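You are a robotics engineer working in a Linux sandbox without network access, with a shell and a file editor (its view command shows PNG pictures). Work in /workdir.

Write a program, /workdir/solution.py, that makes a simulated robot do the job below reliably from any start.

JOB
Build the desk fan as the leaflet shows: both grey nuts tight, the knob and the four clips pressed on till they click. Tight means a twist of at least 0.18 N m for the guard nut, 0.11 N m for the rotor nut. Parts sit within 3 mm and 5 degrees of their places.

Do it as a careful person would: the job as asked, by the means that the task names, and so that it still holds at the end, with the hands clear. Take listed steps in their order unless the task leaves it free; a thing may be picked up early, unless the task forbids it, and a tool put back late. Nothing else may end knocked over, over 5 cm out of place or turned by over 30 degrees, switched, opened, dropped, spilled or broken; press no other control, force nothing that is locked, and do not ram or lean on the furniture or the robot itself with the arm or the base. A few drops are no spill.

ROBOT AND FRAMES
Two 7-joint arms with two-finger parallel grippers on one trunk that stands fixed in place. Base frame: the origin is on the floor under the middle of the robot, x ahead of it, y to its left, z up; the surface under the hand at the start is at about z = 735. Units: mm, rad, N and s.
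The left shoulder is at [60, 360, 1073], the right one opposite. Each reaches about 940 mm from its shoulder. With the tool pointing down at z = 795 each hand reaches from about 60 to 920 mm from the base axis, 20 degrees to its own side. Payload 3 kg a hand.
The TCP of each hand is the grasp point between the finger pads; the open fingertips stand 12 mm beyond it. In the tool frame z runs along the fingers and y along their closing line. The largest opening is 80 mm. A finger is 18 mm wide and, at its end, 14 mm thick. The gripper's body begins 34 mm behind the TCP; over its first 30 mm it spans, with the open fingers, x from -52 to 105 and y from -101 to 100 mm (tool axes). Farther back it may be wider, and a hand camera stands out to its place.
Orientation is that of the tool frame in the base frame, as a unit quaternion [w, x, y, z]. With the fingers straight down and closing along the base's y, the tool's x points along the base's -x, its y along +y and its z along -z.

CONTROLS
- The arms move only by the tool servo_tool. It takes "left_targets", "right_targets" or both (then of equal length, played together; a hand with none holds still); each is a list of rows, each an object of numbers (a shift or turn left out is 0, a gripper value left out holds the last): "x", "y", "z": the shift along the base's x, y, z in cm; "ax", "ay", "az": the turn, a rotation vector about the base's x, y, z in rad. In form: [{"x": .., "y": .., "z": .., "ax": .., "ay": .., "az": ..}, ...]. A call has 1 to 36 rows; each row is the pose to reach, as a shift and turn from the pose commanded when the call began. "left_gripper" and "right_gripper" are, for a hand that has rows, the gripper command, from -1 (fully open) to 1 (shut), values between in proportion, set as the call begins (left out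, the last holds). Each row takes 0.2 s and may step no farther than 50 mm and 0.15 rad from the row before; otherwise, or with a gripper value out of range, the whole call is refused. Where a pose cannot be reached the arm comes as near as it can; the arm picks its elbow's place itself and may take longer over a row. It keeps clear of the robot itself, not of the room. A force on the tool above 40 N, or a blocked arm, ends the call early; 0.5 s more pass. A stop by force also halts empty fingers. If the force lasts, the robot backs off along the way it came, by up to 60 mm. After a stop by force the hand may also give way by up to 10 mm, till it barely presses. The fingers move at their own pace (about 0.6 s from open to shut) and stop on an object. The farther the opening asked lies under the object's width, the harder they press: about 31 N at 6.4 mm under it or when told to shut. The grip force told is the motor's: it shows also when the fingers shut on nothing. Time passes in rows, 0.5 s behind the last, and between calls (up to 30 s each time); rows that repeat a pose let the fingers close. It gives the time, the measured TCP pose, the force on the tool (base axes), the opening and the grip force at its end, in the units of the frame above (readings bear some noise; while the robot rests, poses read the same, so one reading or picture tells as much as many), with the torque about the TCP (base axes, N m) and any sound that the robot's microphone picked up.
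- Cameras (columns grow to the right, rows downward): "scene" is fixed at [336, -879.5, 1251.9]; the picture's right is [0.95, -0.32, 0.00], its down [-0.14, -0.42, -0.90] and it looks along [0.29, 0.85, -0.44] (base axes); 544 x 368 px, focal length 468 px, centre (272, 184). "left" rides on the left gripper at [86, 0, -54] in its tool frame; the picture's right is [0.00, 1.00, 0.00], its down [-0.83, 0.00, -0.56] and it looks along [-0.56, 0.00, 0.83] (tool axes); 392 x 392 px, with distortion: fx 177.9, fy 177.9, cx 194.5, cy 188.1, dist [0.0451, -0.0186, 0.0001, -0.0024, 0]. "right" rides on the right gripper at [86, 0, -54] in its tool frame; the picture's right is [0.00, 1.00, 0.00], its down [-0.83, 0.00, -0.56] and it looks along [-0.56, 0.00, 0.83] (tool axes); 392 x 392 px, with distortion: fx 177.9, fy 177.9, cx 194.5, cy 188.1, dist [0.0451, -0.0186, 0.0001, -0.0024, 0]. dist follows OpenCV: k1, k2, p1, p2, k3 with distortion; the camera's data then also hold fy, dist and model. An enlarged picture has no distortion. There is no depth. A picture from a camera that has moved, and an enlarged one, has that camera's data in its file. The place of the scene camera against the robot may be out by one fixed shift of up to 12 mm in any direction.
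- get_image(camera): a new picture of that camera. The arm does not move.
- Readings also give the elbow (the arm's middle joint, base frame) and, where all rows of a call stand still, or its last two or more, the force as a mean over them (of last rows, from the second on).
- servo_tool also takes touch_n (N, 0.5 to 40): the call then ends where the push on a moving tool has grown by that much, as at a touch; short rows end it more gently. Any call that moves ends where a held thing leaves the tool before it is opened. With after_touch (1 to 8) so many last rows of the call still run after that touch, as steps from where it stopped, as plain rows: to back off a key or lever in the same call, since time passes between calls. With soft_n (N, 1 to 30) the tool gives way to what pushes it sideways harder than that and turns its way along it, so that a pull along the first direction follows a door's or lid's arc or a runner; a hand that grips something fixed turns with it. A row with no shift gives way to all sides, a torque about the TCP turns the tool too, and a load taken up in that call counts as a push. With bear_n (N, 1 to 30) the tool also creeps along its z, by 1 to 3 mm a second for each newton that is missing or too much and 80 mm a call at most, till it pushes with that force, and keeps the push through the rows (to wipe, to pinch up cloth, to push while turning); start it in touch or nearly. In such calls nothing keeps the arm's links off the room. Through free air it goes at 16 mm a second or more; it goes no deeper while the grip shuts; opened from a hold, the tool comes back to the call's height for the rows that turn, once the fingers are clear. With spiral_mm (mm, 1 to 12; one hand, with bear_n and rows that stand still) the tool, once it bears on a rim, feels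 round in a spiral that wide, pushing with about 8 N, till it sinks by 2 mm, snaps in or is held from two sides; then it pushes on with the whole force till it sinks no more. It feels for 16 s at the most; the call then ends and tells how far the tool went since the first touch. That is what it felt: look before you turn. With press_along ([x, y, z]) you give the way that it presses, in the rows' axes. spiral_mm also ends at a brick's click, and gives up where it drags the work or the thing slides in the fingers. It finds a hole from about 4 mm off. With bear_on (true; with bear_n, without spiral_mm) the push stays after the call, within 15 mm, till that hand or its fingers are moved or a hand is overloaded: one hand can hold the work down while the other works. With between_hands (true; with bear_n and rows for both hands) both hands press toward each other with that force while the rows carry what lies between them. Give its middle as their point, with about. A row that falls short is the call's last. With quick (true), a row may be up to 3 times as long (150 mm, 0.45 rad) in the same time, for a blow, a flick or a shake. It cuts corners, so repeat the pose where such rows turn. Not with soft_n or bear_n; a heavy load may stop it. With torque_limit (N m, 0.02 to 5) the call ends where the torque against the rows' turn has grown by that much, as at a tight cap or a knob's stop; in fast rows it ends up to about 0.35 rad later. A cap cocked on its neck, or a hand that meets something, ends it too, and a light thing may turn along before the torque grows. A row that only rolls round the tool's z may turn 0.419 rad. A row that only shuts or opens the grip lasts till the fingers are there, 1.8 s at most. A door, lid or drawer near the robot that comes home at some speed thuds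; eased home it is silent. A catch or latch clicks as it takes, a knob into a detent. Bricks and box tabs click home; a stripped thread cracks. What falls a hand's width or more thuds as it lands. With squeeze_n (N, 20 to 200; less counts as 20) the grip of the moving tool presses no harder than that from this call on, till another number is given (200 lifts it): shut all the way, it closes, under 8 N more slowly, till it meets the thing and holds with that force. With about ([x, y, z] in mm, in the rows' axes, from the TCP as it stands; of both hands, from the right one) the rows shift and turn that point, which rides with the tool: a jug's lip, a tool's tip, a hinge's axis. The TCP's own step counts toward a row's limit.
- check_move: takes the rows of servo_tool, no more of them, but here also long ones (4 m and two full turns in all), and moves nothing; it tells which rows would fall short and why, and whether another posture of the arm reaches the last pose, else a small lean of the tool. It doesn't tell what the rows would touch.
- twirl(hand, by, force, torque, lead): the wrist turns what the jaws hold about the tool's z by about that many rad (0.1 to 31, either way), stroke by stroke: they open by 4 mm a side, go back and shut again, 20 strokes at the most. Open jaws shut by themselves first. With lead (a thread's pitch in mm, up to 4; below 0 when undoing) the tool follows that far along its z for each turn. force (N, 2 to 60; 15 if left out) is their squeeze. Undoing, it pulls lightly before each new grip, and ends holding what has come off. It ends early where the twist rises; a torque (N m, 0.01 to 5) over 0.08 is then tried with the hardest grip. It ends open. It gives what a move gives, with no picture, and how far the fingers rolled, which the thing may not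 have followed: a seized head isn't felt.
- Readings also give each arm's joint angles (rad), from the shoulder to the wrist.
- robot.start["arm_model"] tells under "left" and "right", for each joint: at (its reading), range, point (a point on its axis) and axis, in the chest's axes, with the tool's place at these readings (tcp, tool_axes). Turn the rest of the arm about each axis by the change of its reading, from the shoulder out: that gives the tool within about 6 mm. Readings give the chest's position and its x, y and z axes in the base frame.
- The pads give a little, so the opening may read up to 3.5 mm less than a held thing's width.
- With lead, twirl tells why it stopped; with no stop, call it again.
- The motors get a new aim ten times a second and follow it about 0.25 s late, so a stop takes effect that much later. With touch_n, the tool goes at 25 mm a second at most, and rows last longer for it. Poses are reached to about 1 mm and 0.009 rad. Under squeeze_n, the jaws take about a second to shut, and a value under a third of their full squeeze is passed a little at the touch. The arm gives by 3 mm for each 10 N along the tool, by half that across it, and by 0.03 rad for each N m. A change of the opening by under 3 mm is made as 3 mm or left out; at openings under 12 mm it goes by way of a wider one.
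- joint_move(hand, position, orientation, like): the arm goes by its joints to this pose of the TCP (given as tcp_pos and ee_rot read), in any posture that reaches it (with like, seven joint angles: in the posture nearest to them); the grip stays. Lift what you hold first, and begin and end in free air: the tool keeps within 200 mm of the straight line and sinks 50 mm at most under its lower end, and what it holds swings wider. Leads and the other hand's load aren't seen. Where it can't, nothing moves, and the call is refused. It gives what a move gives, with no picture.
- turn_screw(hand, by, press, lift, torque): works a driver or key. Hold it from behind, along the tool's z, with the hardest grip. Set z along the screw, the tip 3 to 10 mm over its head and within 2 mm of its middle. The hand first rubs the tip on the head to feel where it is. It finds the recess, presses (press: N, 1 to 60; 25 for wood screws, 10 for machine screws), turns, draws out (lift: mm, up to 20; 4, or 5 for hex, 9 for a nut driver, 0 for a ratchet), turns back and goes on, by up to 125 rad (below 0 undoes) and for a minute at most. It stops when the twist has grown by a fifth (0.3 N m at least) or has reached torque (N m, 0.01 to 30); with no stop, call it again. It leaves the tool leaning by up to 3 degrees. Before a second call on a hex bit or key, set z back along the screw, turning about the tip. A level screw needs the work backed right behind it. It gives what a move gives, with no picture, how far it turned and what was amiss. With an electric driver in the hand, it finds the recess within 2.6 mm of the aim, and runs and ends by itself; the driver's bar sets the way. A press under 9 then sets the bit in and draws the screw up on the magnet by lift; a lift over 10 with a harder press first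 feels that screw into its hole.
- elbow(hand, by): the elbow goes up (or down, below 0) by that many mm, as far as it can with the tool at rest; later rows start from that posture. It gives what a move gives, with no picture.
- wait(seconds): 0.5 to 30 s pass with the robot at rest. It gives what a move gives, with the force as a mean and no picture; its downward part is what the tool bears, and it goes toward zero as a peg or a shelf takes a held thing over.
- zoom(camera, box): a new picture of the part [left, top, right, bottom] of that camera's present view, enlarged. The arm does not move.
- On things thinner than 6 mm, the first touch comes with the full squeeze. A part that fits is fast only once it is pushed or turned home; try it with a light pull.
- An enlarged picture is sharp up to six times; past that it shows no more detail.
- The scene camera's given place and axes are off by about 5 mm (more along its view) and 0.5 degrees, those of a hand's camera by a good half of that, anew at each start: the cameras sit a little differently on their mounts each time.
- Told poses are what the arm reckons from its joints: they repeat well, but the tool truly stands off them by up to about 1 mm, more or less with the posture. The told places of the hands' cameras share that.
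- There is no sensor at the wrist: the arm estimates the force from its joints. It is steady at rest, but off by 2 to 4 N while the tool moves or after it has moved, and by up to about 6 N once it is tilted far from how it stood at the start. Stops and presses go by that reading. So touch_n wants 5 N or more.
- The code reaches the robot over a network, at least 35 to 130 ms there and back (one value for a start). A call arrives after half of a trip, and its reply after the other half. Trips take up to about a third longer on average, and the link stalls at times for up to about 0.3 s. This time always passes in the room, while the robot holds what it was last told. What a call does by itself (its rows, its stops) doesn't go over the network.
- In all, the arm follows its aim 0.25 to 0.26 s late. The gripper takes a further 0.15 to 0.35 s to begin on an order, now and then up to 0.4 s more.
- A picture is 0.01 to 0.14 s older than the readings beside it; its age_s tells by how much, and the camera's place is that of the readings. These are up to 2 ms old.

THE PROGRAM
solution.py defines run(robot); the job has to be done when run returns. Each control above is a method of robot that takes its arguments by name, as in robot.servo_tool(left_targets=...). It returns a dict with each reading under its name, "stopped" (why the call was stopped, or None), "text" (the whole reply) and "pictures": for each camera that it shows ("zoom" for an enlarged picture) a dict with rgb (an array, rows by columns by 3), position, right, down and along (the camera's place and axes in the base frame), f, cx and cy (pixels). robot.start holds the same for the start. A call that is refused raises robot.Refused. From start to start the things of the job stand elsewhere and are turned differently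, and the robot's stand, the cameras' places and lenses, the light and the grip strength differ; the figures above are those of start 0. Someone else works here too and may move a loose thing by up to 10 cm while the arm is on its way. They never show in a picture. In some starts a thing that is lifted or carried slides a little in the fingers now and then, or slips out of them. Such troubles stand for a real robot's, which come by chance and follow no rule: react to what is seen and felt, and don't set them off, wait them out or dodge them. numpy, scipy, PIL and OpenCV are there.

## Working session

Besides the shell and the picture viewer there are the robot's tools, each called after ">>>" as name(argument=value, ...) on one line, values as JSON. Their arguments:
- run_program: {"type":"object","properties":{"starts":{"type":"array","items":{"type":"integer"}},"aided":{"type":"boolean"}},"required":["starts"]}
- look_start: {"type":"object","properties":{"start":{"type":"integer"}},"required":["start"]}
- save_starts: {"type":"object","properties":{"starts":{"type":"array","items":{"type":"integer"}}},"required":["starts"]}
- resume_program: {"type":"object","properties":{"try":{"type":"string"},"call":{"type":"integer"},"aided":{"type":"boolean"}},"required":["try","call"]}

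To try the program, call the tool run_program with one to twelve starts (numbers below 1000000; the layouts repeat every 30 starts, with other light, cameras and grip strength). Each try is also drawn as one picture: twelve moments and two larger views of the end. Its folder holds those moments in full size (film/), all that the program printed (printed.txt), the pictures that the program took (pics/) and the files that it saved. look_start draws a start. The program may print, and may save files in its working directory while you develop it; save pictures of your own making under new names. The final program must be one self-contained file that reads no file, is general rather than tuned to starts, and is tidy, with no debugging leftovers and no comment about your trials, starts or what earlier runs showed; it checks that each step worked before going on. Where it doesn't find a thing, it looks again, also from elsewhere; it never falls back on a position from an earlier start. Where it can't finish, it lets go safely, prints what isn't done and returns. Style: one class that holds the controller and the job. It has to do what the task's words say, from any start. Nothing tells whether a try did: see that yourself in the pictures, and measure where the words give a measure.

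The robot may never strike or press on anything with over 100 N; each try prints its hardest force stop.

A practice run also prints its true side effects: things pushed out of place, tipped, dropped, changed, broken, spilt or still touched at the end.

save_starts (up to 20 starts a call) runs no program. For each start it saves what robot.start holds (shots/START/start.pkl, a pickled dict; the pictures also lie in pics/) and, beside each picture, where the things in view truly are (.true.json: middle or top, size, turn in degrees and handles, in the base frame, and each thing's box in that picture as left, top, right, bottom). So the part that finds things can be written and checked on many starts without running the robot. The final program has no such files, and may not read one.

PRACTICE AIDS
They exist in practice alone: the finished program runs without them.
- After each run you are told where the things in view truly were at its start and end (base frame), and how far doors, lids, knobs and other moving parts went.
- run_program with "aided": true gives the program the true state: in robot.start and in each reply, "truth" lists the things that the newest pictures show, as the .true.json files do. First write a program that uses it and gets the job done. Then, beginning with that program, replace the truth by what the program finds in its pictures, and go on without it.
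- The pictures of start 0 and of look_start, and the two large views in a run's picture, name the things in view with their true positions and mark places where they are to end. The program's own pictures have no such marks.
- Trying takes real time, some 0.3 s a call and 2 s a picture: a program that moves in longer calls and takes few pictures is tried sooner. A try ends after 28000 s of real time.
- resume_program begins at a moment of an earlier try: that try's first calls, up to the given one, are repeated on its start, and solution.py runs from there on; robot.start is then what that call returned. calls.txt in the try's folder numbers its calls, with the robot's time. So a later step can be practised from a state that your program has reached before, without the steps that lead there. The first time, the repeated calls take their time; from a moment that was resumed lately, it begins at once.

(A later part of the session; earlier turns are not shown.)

```bash
cd /workdir && sed -n 1,420p src/job.py
```

```text
# The parts in the leaflet's order, each with the number of its peg.
ORDER = ([(name, 0) for name in ("knob", "bowl", "guard nut", "spacer", "rotor", "rotor nut", "dome")]
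         + [("clip", peg) for peg in range(4)])
TIGHT = {"guard nut": 0.18, "rotor nut": 0.11}
BEARING = {"guard nut": (8, 12, 16), "rotor nut": (3, 6, 9)}
TRUNK = np.array([0.0, 0.0, 2000.0, 150.0])
# The table as a disc, lowered so that the hand may come nearer to it than to the things on it.
FLOOR = np.array([0.0, 0.0, TABLE - 10, 5000.0])
WORK_SPOT, HANDY_SPOT = np.array([420.0, 0.0]), np.array([620.0, 200.0])
SURVEYS = ([(400, 200), (580, 200), (760, 200)], [(360, 60), (520, 330), (660, 40), (780, 330)])
SEEK = [(0, 0), (1, 0), (-1, 0), (0, 1), (0, -1), (2, 0), (-2, 0), (1, 1), (-1, -1), (1, -1), (-1, 1), (3, 0), (-3, 0)]
# The least gap for the hand's body: in general, and where there is no choice.
WIDE_BERTH, CLOSE_BERTH = 12.0, 2.0
TRIES = 8


class Trouble(Exception):
    """A step went wrong, and may be tried again."""


class FanBuilder:
    def __init__(self, robot):
        self.robot = robot
        self.now = dict(robot.start)
        self.offered, self.snaps, self.strokes = False, 0, 0
        self.hands = [self.new_hand("left", 1), self.new_hand("right", -1)]
        self.stand = None
        self.loose, self.fitted, self.impostors = [], [], []
        self.room = np.full(CELLS.shape[:2], 1000.0)
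        self.leaflet = np.full(CELLS.shape[:2], 1000.0)
        self.setbacks = 0
        self.random = np.random.default_rng(0)

    def new_hand(self, name, side):
        hand = SimpleNamespace(name=name, side=side, lens=self.robot.start["pictures"][name], holds=None, parked=True,
                               mount=pose(MOUNT_AT, MOUNT_AXES), shoulder=np.array([60.0, side * 360.0, 1073.0]))
        hand.told_mount = within(self.tool(hand), hand.lens["position"])
        return hand

    # Readings and motion

    def call(self, control, **arguments):
        try:
            reply = getattr(self.robot, control)(**arguments)
        except self.robot.Refused as refusal:
            raise Trouble(f"{control} was refused: {refusal}") from refusal
        self.now.update(reply)
        self.snaps += "heard: " in reply["text"] and "snap" in reply["text"]
        return reply

    def reading(self, hand, name):
        return np.array(self.now[f"{hand.name}_{name}"], float)

    def tool(self, hand):
        axes = Rotation.from_quat(np.roll(self.reading(hand, "ee_rot"), -1)).as_matrix()
        return pose(self.reading(hand, "tcp_pos"), axes)

    def here(self, hand):
        return stance_of(hand, self.tool(hand), self.reading(hand, "joint angles")[6])

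    def servo(self, hand, steps, opening=None, **options):
        """Play steps (shift, turn) from where the hand is.  Tells whether a touch ended them."""
        rows = [dict(zip(("x", "y", "z", "ax", "ay", "az"), map(float, (*shift / 10, *twist)))) for shift, twist in steps]
        options[f"{hand.name}_targets"] = rows
        if opening is not None:
            options[f"{hand.name}_gripper"] = float(np.clip(1 - opening / 40, -1, 1))
        reply = self.call("servo_tool", **options)
        stop = reply["stopped"] or ""
        if "left the tool" in stop:
            name, hand.holds = hand.holds.name if hand.holds else "part", None
            raise Trouble(f"the {name} slipped out of the fingers")
        if "out of reach" in reply["text"] or stop and "as much as was asked" not in stop:
            raise Trouble(stop or "a pose was out of reach")
        return bool(stop)

    def move(self, hand, *goals, pace=40.0, rest=1, **options):
        """Take a hand through these stances in straight lines.  Tells whether a touch stopped it."""
        stances = route(self.here(hand), goals, pace)
        stances += stances[-1:] * rest
        while stances:
            start, yaw = self.tool(hand), self.here(hand)[5]
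            count = 1 + len(list(itertools.takewhile(lambda stance: abs(stance[5] - yaw) < 2.8, stances[1:36])))
            tools, stances = [stance_pose(stance) for stance in stances[:count]], stances[count:]
            if self.servo(hand, [(tool.at - start.at, turn_of(tool.axes @ start.axes.T)) for tool in tools], **options):
                return True
        return False

    def stay(self, hand, rows, **options):
        self.servo(hand, [(np.zeros(3), np.zeros(3))] * rows, **options)

    def lift(self, hand, by, **options):
        self.move(hand, raised(self.here(hand), by), **options)

    def roll(self, hand, by, wait=0, sink=0.0, pace=0.4, **options):
        """Turn the upright hand about its axis, after a wait for the fingers."""
        count = max(1, math.ceil(abs(by) / pace))
        shares = [0.0] * wait + [(k + 1) / count for k in range(count)]
        self.servo(hand, [(-sink * share * UP, by * share * UP) for share in shares], **options)

    # Keeping clear of things

    def fan_discs(self):
        return [discs_of(thing(name, self.seat(name, peg))) for name, peg in self.fitted]

    def gaps(self, hand, stances, opening, ignore=None):
        """For each stance: how clear the fingers, the rest of the arm and what it holds are."""
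        things = [item for item in [self.stand, *self.loose] if item and item is not ignore]
        discs = np.vstack([TRUNK, *map(discs_of, things), *self.fan_discs(), FLOOR])
        fingers = least_gap(carried(stances, finger_balls(opening)), discs[:-1], self.leaflet)
        body = np.minimum(least_gap(carried(stances, HAND_BALLS), discs, self.leaflet),
                          least_gap(arm_state(hand, stances).balls, discs[1:], self.leaflet))
        if not hand.holds:
            return fingers, body, np.full(len(stances), np.inf)
        bulk = np.array(BULK[hand.holds.name], float)
        bottoms = np.column_stack([place(hand.holds, bulk[:, :3] * [1, 1, 0]), bulk[:, 3]])
        return fingers, body, least_gap(carried(stances, bottoms), discs[:-1], self.leaflet, flat=True)

    def costs(self, hand, stances, opening, ignore=None, berth=WIDE_BERTH):
        """How awkward each stance is; infinite where the hand can't stand."""
        stances = np.array(stances)
        arm, balls = arm_state(hand, stances), carried(stances, HAND_BALLS)
        fingers, body, _ = self.gaps(hand, stances, opening, ignore)
        beyond = np.maximum(0, 35 - self.room[cell_of(balls)]) * (balls[..., 2] - balls[..., 3] < TABLE + 20)
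        cost = (0.4 * np.maximum(0, 9 - fingers) ** 2 + 0.12 * np.maximum(0, 24 - body) ** 2 + 2 * beyond.max(1)
                + 0.15 * np.maximum(0, np.abs(arm.stretch - 465) - 165) + 2 * np.maximum(0, arm.stretch - 695)
                + 2 * np.maximum(0, np.abs(arm.roll) - 1) ** 2
                + 80 * np.maximum(0, 0.25 - arm.pitch) + 40 * np.linalg.norm(stances[:, 3:5], axis=1)
                + 0.05 * np.maximum(0, -hand.side * stances[:, 1]))
        possible = ((arm.stretch > SHORTEST_STRETCH) & (arm.stretch < LONGEST_STRETCH) & (arm.pitch > LEAST_WRIST_PITCH)
                    & (np.abs(arm.roll) < LAST_JOINT_SWING) & (fingers > 0) & (body > berth))
        return np.where(possible, cost + 4 * self.setbacks * self.random.random(len(cost)), np.inf)

    def way(self, hand, goal, opening):
        """The corners of the lowest clear way to a stance."""
        start, width = self.here(hand), max(opening or 0, float(self.reading(hand, "width")))
        for floor in np.arange(min(start[2], goal[2]), TABLE + 340, 15):
            first, last = raised(start, max(0, floor - start[2])), raised(goal, max(0, floor - goal[2]))
            if np.min(self.gaps(hand, np.array([first, *route(first, [last], 15)]), width)) > 14:
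                return first, last, goal
        return raised(start, TABLE + 325 - start[2]), raised(goal, TABLE + 325 - goal[2]), goal

    def raise_elbow(self, hand):
        """Bring the elbow back over the arm if it has swung out while the hand is upright and high."""
        stance, elbow = self.here(hand), self.reading(hand, "elbow") - hand.shoulder
        swung = abs(np.cross(square_to(stance[:3] - hand.shoulder, UP), elbow)[2]) > 130
        if swung and stance[2] > TABLE + 150 and np.linalg.norm(stance[3:5]) < 0.05:
            with contextlib.suppress(Trouble):
                self.call("elbow", hand=hand.name, by=200)

    def travel(self, hand, goal, opening=None, rest=1):
        """Go to a stance, with the other hand out of the way."""
        for other in self.hands:
            if other is not hand and not other.parked:
                self.park(other)
        hand.parked = False
        self.raise_elbow(hand)
        self.move(hand, *self.way(hand, goal, opening), opening=opening, rest=rest)

    def park(self, hand):
        for other in self.hands:
            other.parked = True
        self.travel(hand, upright([500, hand.side * 590, TABLE + 305], 0.0), rest=0)
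        hand.parked = True

    def first_possible(self, hand, stances, opening):
        possible = np.flatnonzero(np.isfinite(self.costs(hand, stances, opening)))
        if not len(possible):
            raise Trouble("no room for the hand")
        return stances[possible[0]]

    # Pictures

    def zoom(self, hand, box):
        picture = self.call("zoom", camera=hand.name, box=[round(float(v), 1) for v in box])["pictures"]["zoom"]
        told = np.array([picture["right"], picture["down"], picture["along"]], float).T
        axes = Rotation.from_matrix(told @ MOUNT_AXES.T).as_matrix()
        tool = pose(np.array(picture["position"]) - axes @ hand.told_mount, axes)
        view = make_view(picture, chain(tool, hand.mount))
        view.tool = tool
        return view

    def pixel(self, hand, point):
        """Where a point shows in the hand's whole picture, and the pixels to a millimetre there."""
        lens, local = hand.lens, within(chain(self.tool(hand), hand.mount), point)
        depth = max(local[2], 1.0)
        flat = local[:2] / depth
        spread = min(flat @ flat, 2.5)
        bend = 1 + spread * (lens["dist"][0] + spread * lens["dist"][1])
        return np.array([lens["cx"], lens["cy"]]) + lens["f"] * flat * bend, lens["f"] * math.sqrt(1 + spread) / depth

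    def look(self, hand, point, radius):
        """An enlarged view of the ball of this radius round a point."""
        size = hand.lens["rgb"].shape[0]
        pixel, scale = self.pixel(hand, point)
        half = np.clip(radius * scale, 16, size / 2 - 1)
        pixel = np.clip(pixel, half, size - half)
        return self.zoom(hand, [*(pixel - half), *(pixel + half)])

    def look_at(self, hand, name, frame):
        """Views of those marks of a thing that the camera can see."""
        marks = [(place(frame, point), radius) for point, radius in sights_of(name)]
        size = hand.lens["rgb"].shape[0]
        seen = [mark for mark in marks[1:] if np.all(np.abs(self.pixel(hand, mark[0])[0] / size - [0.5, 0.4]) < [0.5, 0.4])]
        return [self.look(hand, point, radius) for point, radius in marks[:1] + seen]

    def finger_views(self, hand, opening):
        self.stay(hand, 5, opening=opening)
        width, views = float(self.reading(hand, "width")), []
        for side in (1, -1):
            view = self.look(hand, place(self.tool(hand), [2, side * (width / 2 + 7), -1]), 22)
            view.at, view.axes, view.edge = MOUNT_AT, MOUNT_AXES, finger_edge(side, width)
            views.append(view)
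        return views

    def calibrate(self, hand):
        """Find how the hand's camera sits on its mount, from where it sees the fingers."""
        views = self.finger_views(hand, 40) + self.finger_views(hand, 80)
        shifts = lattice((8, 8, 14), 1.0) @ MOUNT_AXES.T
        guess = search_pose(views[2:], lambda view, _: view.edge[:56:2], pose([0, 0, 0]), shifts, 0.8)
        seen = fit_pose(views, lambda view, _: view.edge, guess, [3, 3, 3, .004, .004, .004], (1.5, 1, .7, .5, .5))
        hand.mount = chain(inverse(seen), pose(MOUNT_AT, MOUNT_AXES))
        return seen.support > 0.8

    # Finding things

    def survey_views(self, stations):
        views = []
        for hand in self.hands:
            own = []
            for x, y in stations:
                self.travel(hand, upright([x, hand.side * y, TABLE + 325], 0.0), opening=80)
                own += [self.zoom(hand, [left, 0, left + 215, 215]) for left in (0, 177)]
            mat = mat_hue(own)
            for view in own:
                view.tints = tints(view, mat)
            views += own
        return views

    def missing(self, name):
        fitted = sum(1 for done, _ in self.fitted if done == name)
        return (4 if name == "clip" else 1) - fitted

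    def survey(self):
        """Map the table: the fan, the loose parts, the free mat and the leaflet."""
        views = []
        for stations in SURVEYS:
            views += self.survey_views(stations)
            levels = functools.lru_cache(None)(functools.partial(overhead, views))
            self.leaflet = leaflet_distances(views)
            found = self.spot_stand(levels), self.spot_parts(levels)
            self.map_room(mat_cells(levels(6)))
            if all(found):
                return

    def scores_for(self, levels, name):
        """How well a thing fits each cell, and its yaw there; less where it was looked for in vain."""
        scores, yaws = match(levels, name)
        if name == "stand":
            scores[scores < 0.65 * scores.max()] = 0
        for impostor in self.impostors:
            scores[cell_distances(impostor.at) < (25 if name == "stand" else 10)] *= 0.5 if impostor.name == name else 1.0
        return scores, yaws

    def spot_stand(self, levels):
        """Find the stand, or see whether it has moved.  Tells whether it was plain to see."""
        name, least, plain = ("stand", 0.55 if self.fitted else 0.25, 0.5) if self.missing("bowl") else ("fan", 0.12, 0.3)
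        scores, yaws = self.scores_for(levels, name)
        if self.fitted:
            scores[cell_distances(self.stand.at) > 150] = 0
        cell = best_cell(scores)
        at, yaw, moved = np.array([*CELLS[cell], TABLE]), yaws[cell], scores[cell] > least
        if moved and self.stand:
            folds = 2 * math.pi / SYMMETRY[name]
            change = wrapped((yaw - yaw_of(self.stand)) * folds) / folds
            moved, yaw = np.linalg.norm(at - self.stand.at) > 6 or abs(change) > 0.1, yaw_of(self.stand) + change
        if moved:
            self.stand = thing("stand", pose(at, spin(yaw)))
        return scores[cell] > plain

    def spot_parts(self, levels):
        """Find the parts that are still to be fitted, the large ones first.  Tells whether all were found."""
        self.loose, complete = [], True
        taken = np.zeros(CELLS.shape[:2], bool)
        under_fan = taken.copy() if self.missing("bowl") else cell_distances(self.stand.at) < radius_of("bowl") + 20
        for name in ("bowl", "dome", "rotor", "guard nut", "knob", "spacer", "rotor nut", "clip"):
            if not self.missing(name):
                continue
            scores, yaws = self.scores_for(levels, name)
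            for _ in range(self.missing(name)):
                cell = best_cell(np.where(taken, 0, scores))
                least, plain = (0.15, 0.45) if radius_of(name) > 50 else (0.3, 0.65)
                sure = scores[cell] > plain and not under_fan[cell]
                complete &= sure
                if scores[cell] > least:
                    self.loose.append(thing(name, pose([*CELLS[cell], TABLE], spin(yaws[cell])), sure=sure))
                    for x, y, _, radius in discs_of(self.loose[-1]):
                        taken |= cell_distances(np.array([x, y])) < radius + 5
        return complete

    def map_room(self, mat):
        """Note for each cell how far it is from the edge of the mat and from all that isn't of the fan."""
        for item in filter(None, [self.stand, *self.loose]):
            mat = mat | (cell_distances(item.at) < radius_of(item.name) + 12)
        self.room = CELL * cv2.distanceTransform(mat.astype(np.uint8), cv2.DIST_L2, 5)

    def free_spots(self, hand, others=(), nearby=False):
        """Handy or nearby places on the mat for the held part, with room to work round it, as choices (cost, pose)."""
        name, topples = hand.holds.name, hand.holds.topples
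        space = 120 if topples else 10 if name in GUARDS else 50
        wanted = chain(self.tool(hand), hand.holds).at if nearby else HANDY_SPOT * [1, hand.side]
        cost = cell_distances(wanted) + 4 * np.maximum(0, radius_of(name) + space - self.room)
        cost += 20 * np.maximum(0, radius_of(name) + min(space, 30) - self.room)
        for item in filter(None, [self.stand, *self.loose, *others]):
            apart, distances = radius_of(name) + radius_of(item.name), cell_distances(item.at)
            cost += 20 * np.maximum(0, apart + 10 - distances) + 3 * np.maximum(0, apart + space + 10 - distances)
            if item.name == "stand":
                cost += 10 * np.maximum(0, elbow_room(name) - distances)
        frames, costs = [], []
        for _ in range(8):
            cell = best_cell(-cost)
            frames += [pose([*CELLS[cell], TABLE], spin(yaw)) for yaw in YAWS]
            costs += [0.1 * cost[cell]] * len(YAWS)
            cost[cell_distances(CELLS[cell]) < 60] = np.inf
        if topples == 1:
            grip = grips_of(name, (TIPPING_LEAN,), 1)[0]
            costs += np.min([self.costs(other, [stance_of(other, chain(frame, grip)) for frame in frames], opening_for(name))
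                             for other in self.hands], axis=0, initial=200)
        return list(zip(costs, frames))

    def work_spot(self):
        """A place for the stand that both hands reach well, with as few parts near it as may be."""
        away = cell_distances(WORK_SPOT)
        cost = away + 4 * np.maximum(0, away - 80) + 20 * np.maximum(0, radius_of("stand") + 8 - self.room)
        for item in self.loose:
            short = elbow_room(item.name) - cell_distances(item.at)
            cost += 1000 * (short > 0) if item.name in GUARDS else 300 * (short > 0) + 3 * np.clip(short + 60, 0, 60)
        return np.array([*CELLS[best_cell(-cost)], TABLE])

    def seat(self, name, peg=0):
        """The pose of a part when it is fitted."""
        offset = {"knob": PIN * [1, 1, 0], "clip": PEGS[peg]}.get(name, np.zeros(3))
        return chain(self.stand, pose(offset + PARTS[name].seat * UP))

    def measure(self, views, item, search=9.0, kind=ANY):
        """The pose of a thing that lies about where and how it is thought to."""
        if off_mat(item):
            seen = fit_pose(views, outline_of(item.name), item, [2, 2, 1, .02, .02, .03 * (item.name in GUARDS)], (3, 2, 1.2, .8, .6))
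            seen.topples = 0
            return seen
        guess, turns = item, item.name in ("stand", *GUARDS) or item.topples == 1
        if search:
            yaws = YAWS[:16] - math.pi / 2 if item.topples == 1 else np.linspace(-.12, .12, 7) if turns else (0.0,)
            guess = search_pose(views, outline_of(item.name, item.topples, kind), item, lattice((search, search, 0), 1.0), 1.0, yaws)
        reaches = (3, 2, 1.2, .8, .6) if item.name in GUARDS else (2, 1.2, .8, .5, .5)
        seen = fit_pose(views, outline_of(item.name, item.topples), guess, [3, 3, 0.7 if turns else 1.5, 0, 0, .05 * turns], reaches)
        seen.at[2], seen.topples = TABLE, item.topples
        return seen

    def measure_small(self, views, item):
        """The same for a small part, which may be upright, on its side or upside down."""
        name, body = item.name, ROUND[item.name]
        seen = self.measure(views, thing(name, item), 14)
        if seen.support < 0.9:
            fits = [self.measure(views, thing(name, item, topples), 14, kind) for topples in range(3) for kind in (ANY, ON_MAT)]
            seen = max(fits, key=lambda fit: fit.support - 0.1 * (fit.topples == 1))
        topples = 1 if seen.topples == 1 else 2 * (not body.through and bore_shows(views[0], name, seen, body.top))
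        return seen if topples == seen.topples else self.measure(views, thing(name, seen, topples), search=0)

    def measure_guard(self, views, item):
        """The same for a guard, which may lean on the stand's foot."""
        seen = self.measure(views, item)
        if seen.support < 0.8:
            leaning = fit_askew(views, item.name, pose(item.at + 8 * UP, item.axes), (12, 12, 8), 0.3)
            if leaning.support > seen.support + 0.1 and off_mat(leaning):
                seen, seen.topples = leaning, 0
        return seen

    def measure_fan(self, hand, yaw):
        """Take the stand's place anew, from straight above its shaft."""
        self.travel(hand, overlooking(self.stand.at, yaw, 300), rest=2)
        crowns = [name for name, _ in self.fitted if name in CROWNS]
        if not crowns and not hand.holds:
            seen = self.measure(self.look_at(hand, "stand", self.stand), self.stand)
            self.accept(self.stand, seen)
        views = [self.look(hand, self.stand.at + z * UP, radius) for z, radius in ((180, 20), (135, 45))]
        outline = crown_outline(crowns[-1]) if crowns else head_outline
        seen = search_pose(views, outline, self.stand, lattice((12, 12, 0), 0.8), 0.8)
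        seen = fit_pose(views, outline, seen, [2, 2, 0, 0, 0, 0 if crowns else .02], (1.5, 1, .7, .5))
        if self.missing("rotor nut") and seen.support > 0.35:
            seen = fit_pose(views[:1], shaft_outline, seen, [1, 1, 0, 0, 0, 0], (1.5, 1, .7, .5, .5))
        if seen.support < 0.6:
            raise Trouble("the stand isn't where it was")
        self.stand = thing("stand", seen)

    def measure_pegs(self, hand):
        """Take the stand's yaw anew, from the tabs of the bowl on it."""
        self.measure_fan(hand, 0.0)
        self.travel(hand, overlooking(self.stand.at, 0.0, 385, short=45), rest=2)
        bowl = self.seat("bowl")
        wide = self.look(hand, bowl.at + 34 * UP, 125)
        bowl = search_pose([wide], tab_outline, bowl, lattice((1, 1, 0), 1.0), 1.5, np.arange(-1.2, .37, .02))
        views = [wide] + [self.look(hand, place(bowl, peg + 36 * UP), 24) for peg in PEGS]
        seen = fit_pose(views, rim_outline, bowl, [1, 1, 1, 0, 0, .05], (3, 2, 1.2, .8, .6))
        if seen.support < 0.4:
            raise Trouble("the bowl's pegs can't be made out")
        self.stand.axes = seen.axes

    def measure_post(self, hand, name, peg, yaw):
        """The seat of the held part, from a fresh look at the post that it goes on."""
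        seat = self.seat(name, peg)
        if name == "clip":
            self.travel(hand, overlooking(seat.at, yaw, 140), rest=2)
            views = [self.look(hand, seat.at, 18)]
            seen = search_pose(views, peg_in_eyelet_outline, seat, lattice((8, 8, 0), 0.5), 0.5)
            seen = fit_pose(views, peg_in_eyelet_outline, seen, [2, 2, 0, 0, 0, 0], (1, .7, .5))
            if seen.support < 0.5:
                raise Trouble("the peg isn't where it was")
            seen = search_pose(views, peg_outline, seen, lattice((1.25, 1.25, 0), 0.25), 0.3)
            return fit_pose(views, peg_outline, seen, [.5, .5, 0, 0, 0, 0], (.5, .4, .4))
        if name == "knob":
```

```bash
cd /workdir && sed -n 420,700p src/job.py
```

```text
        if name == "knob":
            self.travel(hand, self.carrying(hand, pose(seat.at + 38 * UP, spin(yaw) @ self.held_axes(hand))), rest=2)
            views = [self.look(hand, place(self.stand, PIN), 16)]
            seen = search_pose(views, pin_outline, self.stand, lattice((3, 3, 0), 0.5), 0.6)
            seen = fit_pose(views, pin_outline, seen, [2, 2, 0, 0, 0, 0], (1.2, .8, .5, .5))
            if seen.support < 0.45:
                raise Trouble("the pin isn't where it was")
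            return pose(seat.at + seen.at - self.stand.at, seat.axes)
        if name != "dome":
            self.measure_fan(hand, yaw)
        return self.seat(name, peg)

    # Taking, carrying and putting down

    def held_axes(self, hand):
        """The axes of the held part when it is upright and the tool has no yaw."""
        return spin(-stance_of(hand, inverse(hand.holds))[5])

    def carrying(self, hand, frame):
        """The stance that puts the held part at this pose."""
        return stance_of(hand, chain(frame, inverse(hand.holds)))

    def viewpoints(self, item, stance):
        """Stances from which to measure a thing before it is gripped, the best first."""
        yaw, afar = stance[5], [overlooking(item.at, 0.0, 300, short) for short in (0, 90, 180)]
        if item.name == "stand" or item.name in GUARDS:
            return [overlooking(item.at, yaw, height) for height in ((300,) if item.name == "stand" else (250, 330))] + afar
        return [overlooking(item.at, yaw, height, 25) for height in (130, 190)] + [raised(stance, by) for by in (100, 60)] + afar

    def plan_grip(self, item, leans, cants=(0.0,), berth=WIDE_BERTH, goal=None):
        """The cost, hand and grip that suit best to take a thing, and to leave it at a goal."""
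        grips, opening, plans = grips_of(item.name, leans, item.topples, cants), opening_for(item.name), []
        for hand in self.hands:
            stances = [stance_of(hand, chain(item, grip)) for grip in grips]
            views = self.costs(hand, [self.viewpoints(item, stance)[0] for stance in stances], opening)
            costs = self.costs(hand, stances, opening, item, berth) + np.minimum(0.3 * views, 15) + 3 * hand.parked
            if goal:
                leaving = self.costs(hand, [stance_of(hand, chain(goal, grip)) for grip in grips], opening, item, CLOSE_BERTH)
                costs += 0.3 * np.repeat(leaving.reshape(len(leans), -1).min(1), len(grips) // len(leans))
            plans.append((costs.min(), hand, grips[np.argmin(costs)]))
        return min(plans, key=lambda plan: plan[0])

    def accept(self, item, seen):
        """Take over what was measured of a thing.  Tells whether it lies as it was thought to."""
        if seen.support < (0.3 if item.name == "stand" else 0.55):
            self.impostors.append(item)
            raise Trouble(f"the {item.name} isn't where it was")
        as_thought = seen.topples == item.topples and abs(wrapped(yaw_of(seen) - yaw_of(item))) < 0.3
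        item.ends_known &= seen.topples == item.topples or ROUND[item.name].through
        item.at, item.axes, item.topples = seen.at, seen.axes, seen.topples
        return as_thought

    def find(self, hand, item, grip):
        """Measure a loose thing from above and from close by, and end over it.  Tells whether the grip still suits it."""
        name, opening = item.name, opening_for(item.name)
        stance = stance_of(hand, chain(item, grip))
        self.travel(hand, self.first_possible(hand, self.viewpoints(item, stance), opening), opening, rest=2)
        views = self.look_at(hand, name, item)
        measure = self.measure_small if name in SMALL else self.measure_guard if name in GUARDS else self.measure
        if not self.accept(item, (self.measure if off_mat(item) else measure)(views, item)):
            return False
        over = 40 if name in ("stand", "bowl") else discs_of(item)[0, 2] - item.at[2] + 38 - grip.at[2]
        self.travel(hand, shifted(stance_of(hand, chain(item, grip)), over * item.axes[:, 2]), rest=2)
        close = self.look_at(hand, name, item)
        self.accept(copy.copy(item), self.measure(close, item, search=0))
        self.accept(item, self.measure(views + close, item, search=0))
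        if item.topples == 1 and not item.ends_known and grip.axes[0, 0] < 0:
            item.ends_known = True
            if bore_shows(close[0], name, chain(item, toppled_pose(name, 1)), ROUND[name].top):
                item.axes = spin(math.pi) @ item.axes
                return False
        return self.gaps(hand, stance_of(hand, chain(item, grip))[None], opening, item)[0][0] > -1

    def grip(self, hand, item, grip):
        """Pick a thing up.  Leaves it, and tells so, if it turns out to lie otherwise than planned for."""
        name = item.name
        if not self.find(hand, item, grip):
            return False
        stance, canted = stance_of(hand, chain(item, grip)), abs(grip.axes[2, 1]) > 0.05
        if canted:
            self.stay(hand, 3, opening=opening_for(name, canted))
        if self.move(hand, stance, pace=5, rest=2, touch_n=12) and self.tool(hand).at[2] > stance[2] + 2:
            raise Trouble(f"the fingers met something beside the {name}")
        held = chain(inverse(self.tool(hand)), item)
        self.stay(hand, 6, opening=0)
        if not -3 < self.reading(hand, "width") - PARTS[name].width < 3 or self.reading(hand, "width") < 1:
            raise Trouble(f"the fingers didn't close on the {name}")
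        if name != "bowl":  # the pads square the thing up and centre it
            askew = np.clip(math.atan(held.axes[1, 2] / held.axes[2, 2]), -0.15, 0.15)
            held = chain(pose([0, 0, 0], turn([askew, 0, 0])), held)
            held.at[1] = 0.0
        hand.holds, hand.first_sight = thing(name, held, item.topples), None
        if name == "stand":
            self.stand = None
        else:
            self.loose = [other for other in self.loose if other is not item]
        if name in ROUND and name != "dome" and not item.topples and not canted:
            hand.first_sight = self.see_held(hand)
        self.lift(hand, 25, pace=15)
        self.check_hold(hand)
        if self.stand and item.at[2] < TABLE + 50:
            self.draw_out(hand)
        return True

    def from_shaft(self, hand):
        """The level way from the fan's shaft to the held part."""
        return (chain(self.tool(hand), hand.holds).at - self.stand.at) * [1, 1, 0]

    def draw_out(self, hand):
        """Draw the held part out from under the fan's head or bowl, if it reaches under them."""
        away, overhang = self.from_shaft(hand), 60 if self.missing("bowl") else radius_of("bowl")
        overlap = radius_of(hand.holds.name) + overhang + 15 - np.linalg.norm(away)
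        if overlap > 0:
            self.move(hand, shifted(self.here(hand), overlap * unit(away)), pace=15)

    def see_held(self, hand):
        """Where the hand's camera sees the held part, in the tool's frame, and how surely."""
        name = hand.holds.name
        views = self.look_at(hand, name, chain(self.tool(hand), hand.holds))
        guess = chain(views[0].tool, hand.holds)
        if name == "dome":
            guess = search_pose(views, dome_outline, guess, np.zeros((1, 3)), 1.0, np.linspace(-.2, .2, 27))
        if name in GUARDS:
            seen = fit_pose(views, outline_of(name), guess, [2, 2, 2, .03, .03, .05], (3, 2, 1.2, .8, .6))
        else:
            seen = fit_pose(views, outline_of(name), guess, [1.5, 1.5, .05, .05, .05, 0], (2, 1.2, .8, .5, .5))
        held = thing(name, chain(inverse(views[0].tool), seen))
        held.support = seen.support
        return held

    def check_hold(self, hand):
        """Make sure that the held part is still where it is thought to be."""
        name = hand.holds.name
        if name not in GUARDS and not hand.first_sight:
            return
        seen = self.see_held(hand)
        if seen.support < 0.45:
            raise Trouble(f"the {name} sits badly in the fingers")
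        if name in GUARDS:
            hand.holds = seen
            return
        change = chain(inverse(hand.first_sight), seen)
        if np.linalg.norm(change.at) > 2.8 or tilt_of(change) > 0.11:
            raise Trouble(f"the {name} has slid in the fingers")

    def plan_release(self, hand, choices, berth=WIDE_BERTH):
        """Of these choices (cost, pose) for the held part: the pose that the hand can best give it."""
        stances = np.array([self.carrying(hand, frame) for _, frame in choices])
        costs = self.costs(hand, stances, opening_for(hand.holds.name), berth=berth)
        costs += np.abs(stances[:, 5] - self.here(hand)[5]) + [cost for cost, _ in choices]
        if not np.isfinite(costs.min()):
            raise Trouble(f"no room to put the {hand.holds.name} down")
        return choices[np.argmin(costs)][1]

    def release(self, hand):
        name, hand.holds = hand.holds.name, None
        self.stay(hand, 4, opening=opening_for(name))
        self.lift(hand, 50)

    def set_down(self, hand, choices):
        """Put the held thing on the mat."""
        name, topples = hand.holds.name, hand.holds.topples
        frame = self.plan_release(hand, choices)
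        stance = self.carrying(hand, frame)
        self.travel(hand, raised(stance, 32))
        self.move(hand, raised(stance, -2), pace=3, touch_n=7)
        if name == "stand":
            self.stand = thing(name, frame)
        else:
            self.loose.append(thing(name, frame, topples))
        self.release(hand)

    def shift_aside(self, item, others=()):
        """Take a part in whatever way it can be gripped, and put it down at a handy place."""
        cost, hand, grip = self.plan_grip(item, ANY_LEAN)
        if cost > 80:
            cost, hand, grip = self.plan_grip(item, ANY_LEAN, (0.0, *CANTS.get(item.name, ())), CLOSE_BERTH)
        if not np.isfinite(cost):
            raise Trouble(f"no way to grip the {item.name}")
        if self.grip(hand, item, grip):
            self.set_down(hand, self.free_spots(hand, others))

    def tip_up(self, item):
        """Give a toppled part a quarter turn toward upright: take it leaning one way, and put it down leaning the other."""
        name = item.name
        cost, hand, grip = self.plan_grip(item, (TIPPING_LEAN,))
        if not np.isfinite(cost):
            self.shift_aside(item)
        elif self.grip(hand, item, grip):
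            lean = -1.0 if item.topples == 2 and radius_of(name) > 10 else -0.8
            height = middle_height(name, item.topples * math.pi / 2 - TIPPING_LEAN + lean)
            hand.holds = thing(name, inverse(tipping_grip(height, 0.0, lean)), item.topples - 1)
            self.set_down(hand, self.free_spots(hand))

    def drag_rotor(self, item):
        """Draw the rotor toward the robot, with the fingertips on its hub."""
        plans = []
        for hand, lean, way in itertools.product(self.hands, (0.3, 0.45, 0.6, 0.8), np.linspace(-1.2, 1.2, 13)):
            out = math.atan2(*(item.at - hand.shoulder)[1::-1])
            axes = spin(out + math.pi) @ turn([0, lean, 0]) @ DOWN
            start = stance_of(hand, pose(item.at + top_of("rotor") * UP - 9 * heading(out) - axes @ [-9, 0, 12], axes))
            pull = -np.clip(np.linalg.norm((item.at - hand.shoulder)[:2]) - 720, 30, 90) * heading(out + way)
            path = item.at + np.linspace(0, 1, 8)[:, None] * pull
            room = min(np.linalg.norm(path - other.at, axis=1).min() - radius_of(other.name)
                       for other in [self.stand, *self.loose] if other is not item) - radius_of("rotor")
            stances = [start, shifted(start, pull)]
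            plans.append((self.costs(hand, stances, 0, item).max() + 20 * abs(way) + 3 * max(0, 15 - room), hand, stances, pull))
        cost, hand, (start, end), pull = min(plans, key=lambda plan: plan[0])
        if not np.isfinite(cost):
            raise Trouble("the rotor is out of reach")
        self.travel(hand, raised(start, 45), opening=0, rest=3)
        seen = self.measure(self.look_at(hand, "rotor", item), item)
        if seen.support < 0.45:
            raise Trouble("the rotor isn't where it was")
        self.move(hand, shifted(start, seen.at - item.at - 7 * UP), pace=4, touch_n=6)
        self.move(hand, self.here(hand) + end - start, pace=6, bear_n=6, press_along=[0, 0, -1])
        self.lift(hand, 40)
        self.survey()

    def take(self, name, goal):
        """Pick up a part so that it can go to its goal; right it or fetch it nearer first if it lies badly for that."""
        for _ in range(9):
            items = [item for item in self.loose if item.name == name]
            if not items:
                raise Trouble(f"the {name} isn't to be seen")
            plans = [(*self.plan_grip(item, PARTS[name].leans, goal=goal), item) for item in items]
            cost, hand, grip, item = min(plans, key=lambda plan: (plan[3].topples > 0, plan[0]))
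            if item.topples:
                self.tip_up(item)
            elif np.isfinite(cost):
                if self.grip(hand, item, grip):
                    return hand
            elif name == "rotor":
                self.drag_rotor(item)
            else:
                self.shift_aside(item)
        raise Trouble(f"no way to grip the {name}")

    # The steps of the leaflet

    def site_stand(self):
        """Carry the stand to free mat near the robot, where both hands have room round it."""
        if not self.stand:
            raise Trouble("the stand isn't to be seen")
        stand, site = self.stand, thing("stand", pose(self.work_spot()))
        for item in list(self.loose):
            if np.linalg.norm(item.at - site.at) < elbow_room(item.name) - CELL:
                self.shift_aside(item, [site])
        cost, hand, grip = self.plan_grip(stand, (0,))
        if np.linalg.norm(site.at - stand.at) > 30 and np.isfinite(cost):
            choices = self.stand_choices(site.at)
            if not self.grip(hand, stand, grip):
                raise Trouble("the stand doesn't stand as it did")
            self.set_down(hand, choices)
        self.measure_fan(hand, self.here(hand)[5] if abs(self.here(hand)[5]) < 1.6 else 0.0)

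    def stand_choices(self, spot):
        """The stand's poses at a spot, with costs for crowding the parts and for leaving the hands no room at the knob."""
        feet = np.array([discs_of(thing("stand", pose(spot, spin(yaw))))[:len(FOOT)] for yaw in YAWS])
        feet[..., 2] = TABLE
        costs = 50 * np.maximum(0, 12 - least_gap(feet, np.vstack([TRUNK, *map(discs_of, self.loose)]), self.leaflet, flat=True))
        grip = grip_pose("knob", math.pi, PARTS["knob"].leans[0])
        for hand in self.hands:
            stances = [stance_of(hand, chain(pose(spot + spin(yaw) @ (PIN - 10 * UP), spin(yaw)), grip)) for yaw in YAWS]
            costs += np.minimum(self.costs(hand, stances, opening_for("knob"), self.stand), 200)
        return [(2 * cost, pose(spot, spin(yaw))) for cost, yaw in zip(costs, YAWS)]

    def lower_onto(self, hand, frame):
        """Lower the held part to its rest; tells whether it went onto its post."""
        def stance(z):
            return self.carrying(hand, pose([*frame.at[:2], TABLE + z], frame.axes))

        name, part = hand.holds.name, PARTS[hand.holds.name]
        self.move(hand, stance(part.entry + 3), pace=5, touch_n=8)
        self.move(hand, stance(part.entry + 2.5), pace=5)
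        self.move(hand, stance(part.rest - (0.7 if name == "bowl" else 3)), pace=1.5 if part.entry - part.rest < 20 else 2.5,
                  rest=2, touch_n=7)
        held = self.see_held(hand) if name == "bowl" else hand.holds
        return getattr(held, "support", 1) > 0.45 and chain(self.tool(hand), held).at[2] < TABLE + part.entry - part.fit

    def bring_near(self, hand):
```

```bash
cd /workdir && sed -n 700,960p src/job.py
```

```text
    def bring_near(self, hand):
        """Carry the held part toward the fan low over the mat, where it can't fall far, and only then raise it."""
        start, away = self.here(hand), self.from_shaft(hand)
        share = max(0.0, 1 - (190 + radius_of(hand.holds.name)) / np.linalg.norm(away))
        first, last, _ = self.way(hand, shifted(start, -share * away), None)
        self.move(hand, first, last, raised(last, max(0.0, TABLE + 200 - last[2])), pace=30, rest=0)
        self.check_hold(hand)

    def offer(self, hand, seat, yaw, offsets):
        """Lower the held part onto its post, feeling round for it at these offsets.  Tells where it went on, if it did."""
        name = hand.holds.name
        part, hover = PARTS[name], {"knob": 50, "dome": 208}.get(name, 199)
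        self.travel(hand, self.carrying(hand, pose([*seat.at[:2], TABLE + hover], seat.axes)), rest=2)
        self.check_hold(hand)
        if name in GUARDS:
            self.move(hand, self.carrying(hand, pose([*seat.at[:2], TABLE + part.entry + 14], seat.axes)), pace=5, rest=2, touch_n=8)
            self.check_hold(hand)
        for offset in offsets:
            aim = seat.at + spin(yaw) @ [*offset, 0] * (0.8 if name == "bowl" else 1)
            if self.lower_onto(hand, pose(aim, seat.axes)):
                return aim
            self.lift(hand, 10 if name in GUARDS else 6, pace=4)
            self.check_hold(hand)
        self.lift(hand, TABLE + hover - chain(self.tool(hand), hand.holds).at[2], pace=15)
        return None

    def put_on(self, name, peg):
        """Take a part and leave it on its post.  Tells the hand that did so, and the part's seat."""
        part = PARTS[name]
        rest = chain(self.seat(name, peg), pose((part.rest - part.seat) * UP))
        hand = self.take(name, rest)
        choices = [(0.0, chain(rest, pose([0, 0, 0], spin(yaw)))) for yaw in (YAWS[::8] if name in GUARDS else YAWS)]
        frame = self.plan_release(hand, choices, CLOSE_BERTH)
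        yaw = self.carrying(hand, frame)[5]
        if name != "knob":
            self.bring_near(hand)
        for offsets in (SEEK[:3], SEEK):
            seat = self.measure_post(hand, name, peg, yaw)
            if name == "bowl":
                self.check_hold(hand)
            aim = self.offer(hand, pose(seat.at, self.stand.axes @ rest.axes.T @ frame.axes), yaw, offsets)
            if aim is not None:
                self.offered = True
                self.release(hand)
                return hand, pose(aim, seat.axes)
        raise Trouble(f"the {name} doesn't go on")

    def height_on_fan(self, hand, name, seat):
        """How far over its seat the hand's camera sees a part, or None if it isn't there."""
        part, outline = PARTS[name], outline_of(name)
        views = self.look_at(hand, name, pose(seat.at + (part.rest - part.seat) * UP, seat.axes))
        seen = search_pose(views, outline, pose(seat.at + 4 * UP, seat.axes), lattice((0, 0, 8), 0.5), 0.8)
        tilt = .02 * (name in GUARDS)
        seen = fit_pose(views, outline, seen, [.5, .5, 3, tilt, tilt, tilt], (2, 1.2, .8, .5))
        return seen.at[2] - seat.at[2] if seen.support > 0.5 else None

    def inspect(self, name, seat):
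        """Look for a part on the fan, from above and then from aside.  Moves the seat to it and tells its height."""
        part, outline, opening = PARTS[name], outline_of(name), opening_for(name)
        rest = pose(seat.at + (part.rest - part.seat) * UP, seat.axes)
        hand, stance = self.hand_at(name, rest, part.leans[:1])
        heights = (210, 260) if name in GUARDS else (130, 190, 250)
        self.travel(hand, self.first_possible(hand, [overlooking(seat.at, stance[5], z) for z in heights], opening), opening, rest=2)
        views = self.look_at(hand, name, seat)
        seen = search_pose(views, outline, seat, lattice((9, 9, 0), 0.8), 0.8)
        seen = fit_pose(views, outline, seen, [2, 2, 4, 0, 0, .05 * (name in GUARDS)], (2, 1.2, .8, .5))
        if seen.support < 0.5:
            return None
        shift = (seen.at - seat.at) * [1, 1, 0]
        self.travel(hand, shifted(stance, shift + 50 * UP), rest=2)
        height = self.height_on_fan(hand, name, pose(seat.at + shift, seen.axes))
        if height is not None:
            seat.at = seat.at + shift
        return height

    def hand_at(self, name, frame, leans):
        """The hand and stance that suit best for working on a part at this pose."""
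        grips, plans = grips_of(name, leans), []
        for hand in self.hands:
            stances = np.array([stance_of(hand, chain(frame, grip)) for grip in grips])
            costs = self.costs(hand, stances, opening_for(name), berth=CLOSE_BERTH)
            costs += np.abs(stances[:, 5] - self.here(hand)[5]) + 8 * hand.parked
            plans.append((costs.min(), hand, stances[np.argmin(costs)]))
        cost, hand, stance = min(plans, key=lambda plan: plan[0])
        if not np.isfinite(cost):
            raise Trouble(f"no room to work on the {name}")
        return hand, stance

    def press(self, name, seat):
        """Press a part home with the shut fingertips, till it clicks."""
        lean, top = PARTS[name].leans[0], seat.at + top_of(name) * UP
        hand, stance = self.hand_at(name, seat, (lean,))
        stance[:3] = top + (12 * math.cos(lean) + 7 * math.sin(lean)) * UP + 12 * lean * heading(stance[5])
        self.travel(hand, raised(stance, 24), opening=0, rest=4)
        self.move(hand, raised(stance, -6), pace=3, touch_n=7)
        for force in (20, 26, 30, 30):
            if not self.snaps:
                self.stay(hand, 6, bear_n=force, press_along=[0, 0, -1])
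        self.lift(hand, 40)
        if not self.snaps:
            raise Trouble(f"the {name} didn't click")
        return hand

    def regrip_nut(self, hand, name, axis, room):
        """Open, turn the wrist back to leave this much room for turning, and centre on the nut."""
        stance = upright([*axis[:2], TABLE + (150.3 if name == "guard nut" else 188.5)], self.here(hand)[5])
        roll = hand.side * arm_state(hand, stance[None]).roll[0]
        self.roll(hand, max(0.0, room - LAST_JOINT_SWING - roll), wait=3, opening=PARTS[name].width + 15)
        stance[5] = self.here(hand)[5]
        for _ in range(3):
            self.move(hand, stance, pace=8, rest=2, touch_n=12)
            if abs(self.tool(hand).at[2] - stance[2]) < 0.7:
                break

    def reach_nut(self, name, seat):
        hand, stance = self.hand_at(name, pose(seat.at + 7 * UP), (0,))
        self.travel(hand, upright(seat.at + 70 * UP, stance[5]), opening=PARTS[name].width + 15)
        return hand

    def run_down(self, name, seat):
        """Run a nut down its thread: most of the way in long strokes, and the rest with a feel for the seat."""
        hand = self.reach_nut(name, seat)
        while self.strokes < 7:
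            self.regrip_nut(hand, name, seat.at, 4.8)
            self.strokes += 1
            self.roll(hand, -4.7, wait=6, sink=0.9, opening=0)
        self.regrip_nut(hand, name, seat.at, 3.0)
        reply = self.call("twirl", hand=hand.name, by=12, force=20, torque=0.08, lead=0.2)
        if "twist" not in (reply["stopped"] or ""):
            raise Trouble(f"the {name} doesn't come to its seat")
        return hand

    def twists(self, hand, count, by, **options):
        """The wrist's twist reading after each of so many small clockwise turns."""
        readings = []
        for _ in range(count):
            self.roll(hand, -by, pace=0.03, **options)
            readings.append(self.reading(hand, "moment")[2])
        return readings

    def tighten(self, name, seat):
        """Twist a nut tight, bearing on it so that the stand doesn't turn along.  Tells its height over its seat."""
        hand = self.run_down(name, seat)
        for force in BEARING[name]:
            self.regrip_nut(hand, name, seat.at, 3.0)
            idle = np.mean(self.twists(hand, 8, 0.03))
            self.stay(hand, 5, opening=0)
            twist = np.mean(self.twists(hand, 5, 0.12, bear_n=force)[1:]) - idle
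            self.stay(hand, 4, opening=PARTS[name].width + 15)
            self.lift(hand, 45)
            height = self.inspect(name, seat)
            self.stand.at[:2] = seat.at[:2]
            if height is None or twist > TIGHT[name] + 0.06:
                return height
            hand = self.reach_nut(name, seat)
        raise Trouble(f"the {name} doesn't get tight")

    def retrieve(self, name):
        """Look whether a part has fallen on the fan, and if so put it back on the mat."""
        if name == "rotor nut" and not self.missing("rotor"):  # the blades would hide it
            self.fitted.remove(("rotor", 0))
            self.loose.append(thing("rotor", self.seat("rotor")))
            self.shift_aside(self.loose[-1])
        hand, views = min(self.hands, key=lambda hand: hand.parked), []
        z, extents, *limits = FALLS[name]
        middle = self.stand.at + z * UP
        for aside in (-80, 80):
            self.travel(hand, overlooking(self.stand.at + [0, aside, 0], 0.0, 385, 70), opening=80, rest=2)
            views.append(self.look(hand, middle, extents[0] + radius_of(name) + 15))
        seen = fit_askew(views, name, pose(middle, self.stand.axes), extents, *limits)
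        if seen.support > 0.6:
            self.loose = [item for item in self.loose if item.name != name] + [thing(name, seen)]
            self.shift_aside(self.loose[-1])
            raise Trouble(f"the {name} lay amiss on the fan")

    def whereabouts(self, name, seat):
        """After a setback: the height of a part over its seat if it is on its post, else None."""
        on_mat = any(item.name == name and item.sure for item in self.loose)
        height = self.inspect(name, seat) if self.offered or not on_mat else None
        if height is None or height > 2 and name not in (*TIGHT, "knob", "clip"):
            self.offered = False
            if name in FALLS and not on_mat:
                self.retrieve(name)
        return height

    def fit(self, name, peg=0):
        """Put a part on the fan, unless it is there already, and make it fast."""
        seat = self.seat(name, peg)
        height = self.whereabouts(name, seat) if self.setbacks else None
        if height is None:
            if name == "rotor nut" and self.missing("rotor"):
                self.fit("rotor")
            self.snaps = self.strokes = 0
            hand = min(self.hands, key=lambda hand: hand.parked)
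            if name in ("spacer", "dome"):  # the stand may have turned while the nut was twisted
                self.measure_pegs(hand)
            elif self.setbacks and self.missing("bowl"):
                self.measure_fan(hand, 0.0)
            hand, seat = self.put_on(name, peg)
            height = self.height_on_fan(hand, name, seat)
        if height is None:
            raise Trouble(f"the {name} isn't on the fan")
        if name in TIGHT:
            height = self.tighten(name, seat)
        elif name in ("knob", "clip"):
            height = self.height_on_fan(self.press(name, seat), name, seat)
        if height is None or height > 2:
            raise Trouble(f"the {name} isn't down on its seat")
        self.fitted.append((name, peg))
        self.offered, self.snaps, self.strokes = False, 0, 0

    def prepare(self):
        for hand in self.hands:
            calibrated = self.calibrate(hand)
            self.park(hand)
            if not calibrated:
                self.calibrate(hand)
        self.survey()

    def let_go(self):
        """Leave both hands empty and clear of everything."""
        for hand in self.hands:
            if hand.holds:
                self.lift(hand, 30, pace=10)
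                self.set_down(hand, self.free_spots(hand, nearby=hand.holds.name in GUARDS))
            elif not hand.parked:
                self.stay(hand, 4, opening=min(80.0, self.reading(hand, "width") + 16))
                self.lift(hand, np.clip(TABLE + 240 - self.tool(hand).at[2], 0, 40), pace=15)

    def attempt(self, step, *arguments):
        """Do a step; after a setback look at the table anew and try again."""
        for self.setbacks in range(TRIES):
            try:
                if self.setbacks:
                    self.let_go()
                    self.survey()
                step(*arguments)
                return True
            except Trouble as trouble:
                print(f"Setback at {self.now['t']:.0f} s: {trouble}.")
        return False

    def build(self):
        steps = [(self.prepare,), (self.site_stand,)] + [(self.fit, name, peg) for name, peg in ORDER]
        while steps and self.attempt(*steps[0]):
            steps.pop(0)
        try:
            self.let_go()
            for hand in self.hands:
                self.park(hand)
        except Trouble as trouble:
            print(f"While clearing the hands: {trouble}.")
        undone = [name for name, peg in ORDER if (name, peg) not in self.fitted]
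        print(f"Not fitted: {', '.join(undone)}." if undone else "The fan is built.")


def run(robot):
    FanBuilder(robot).build()
```

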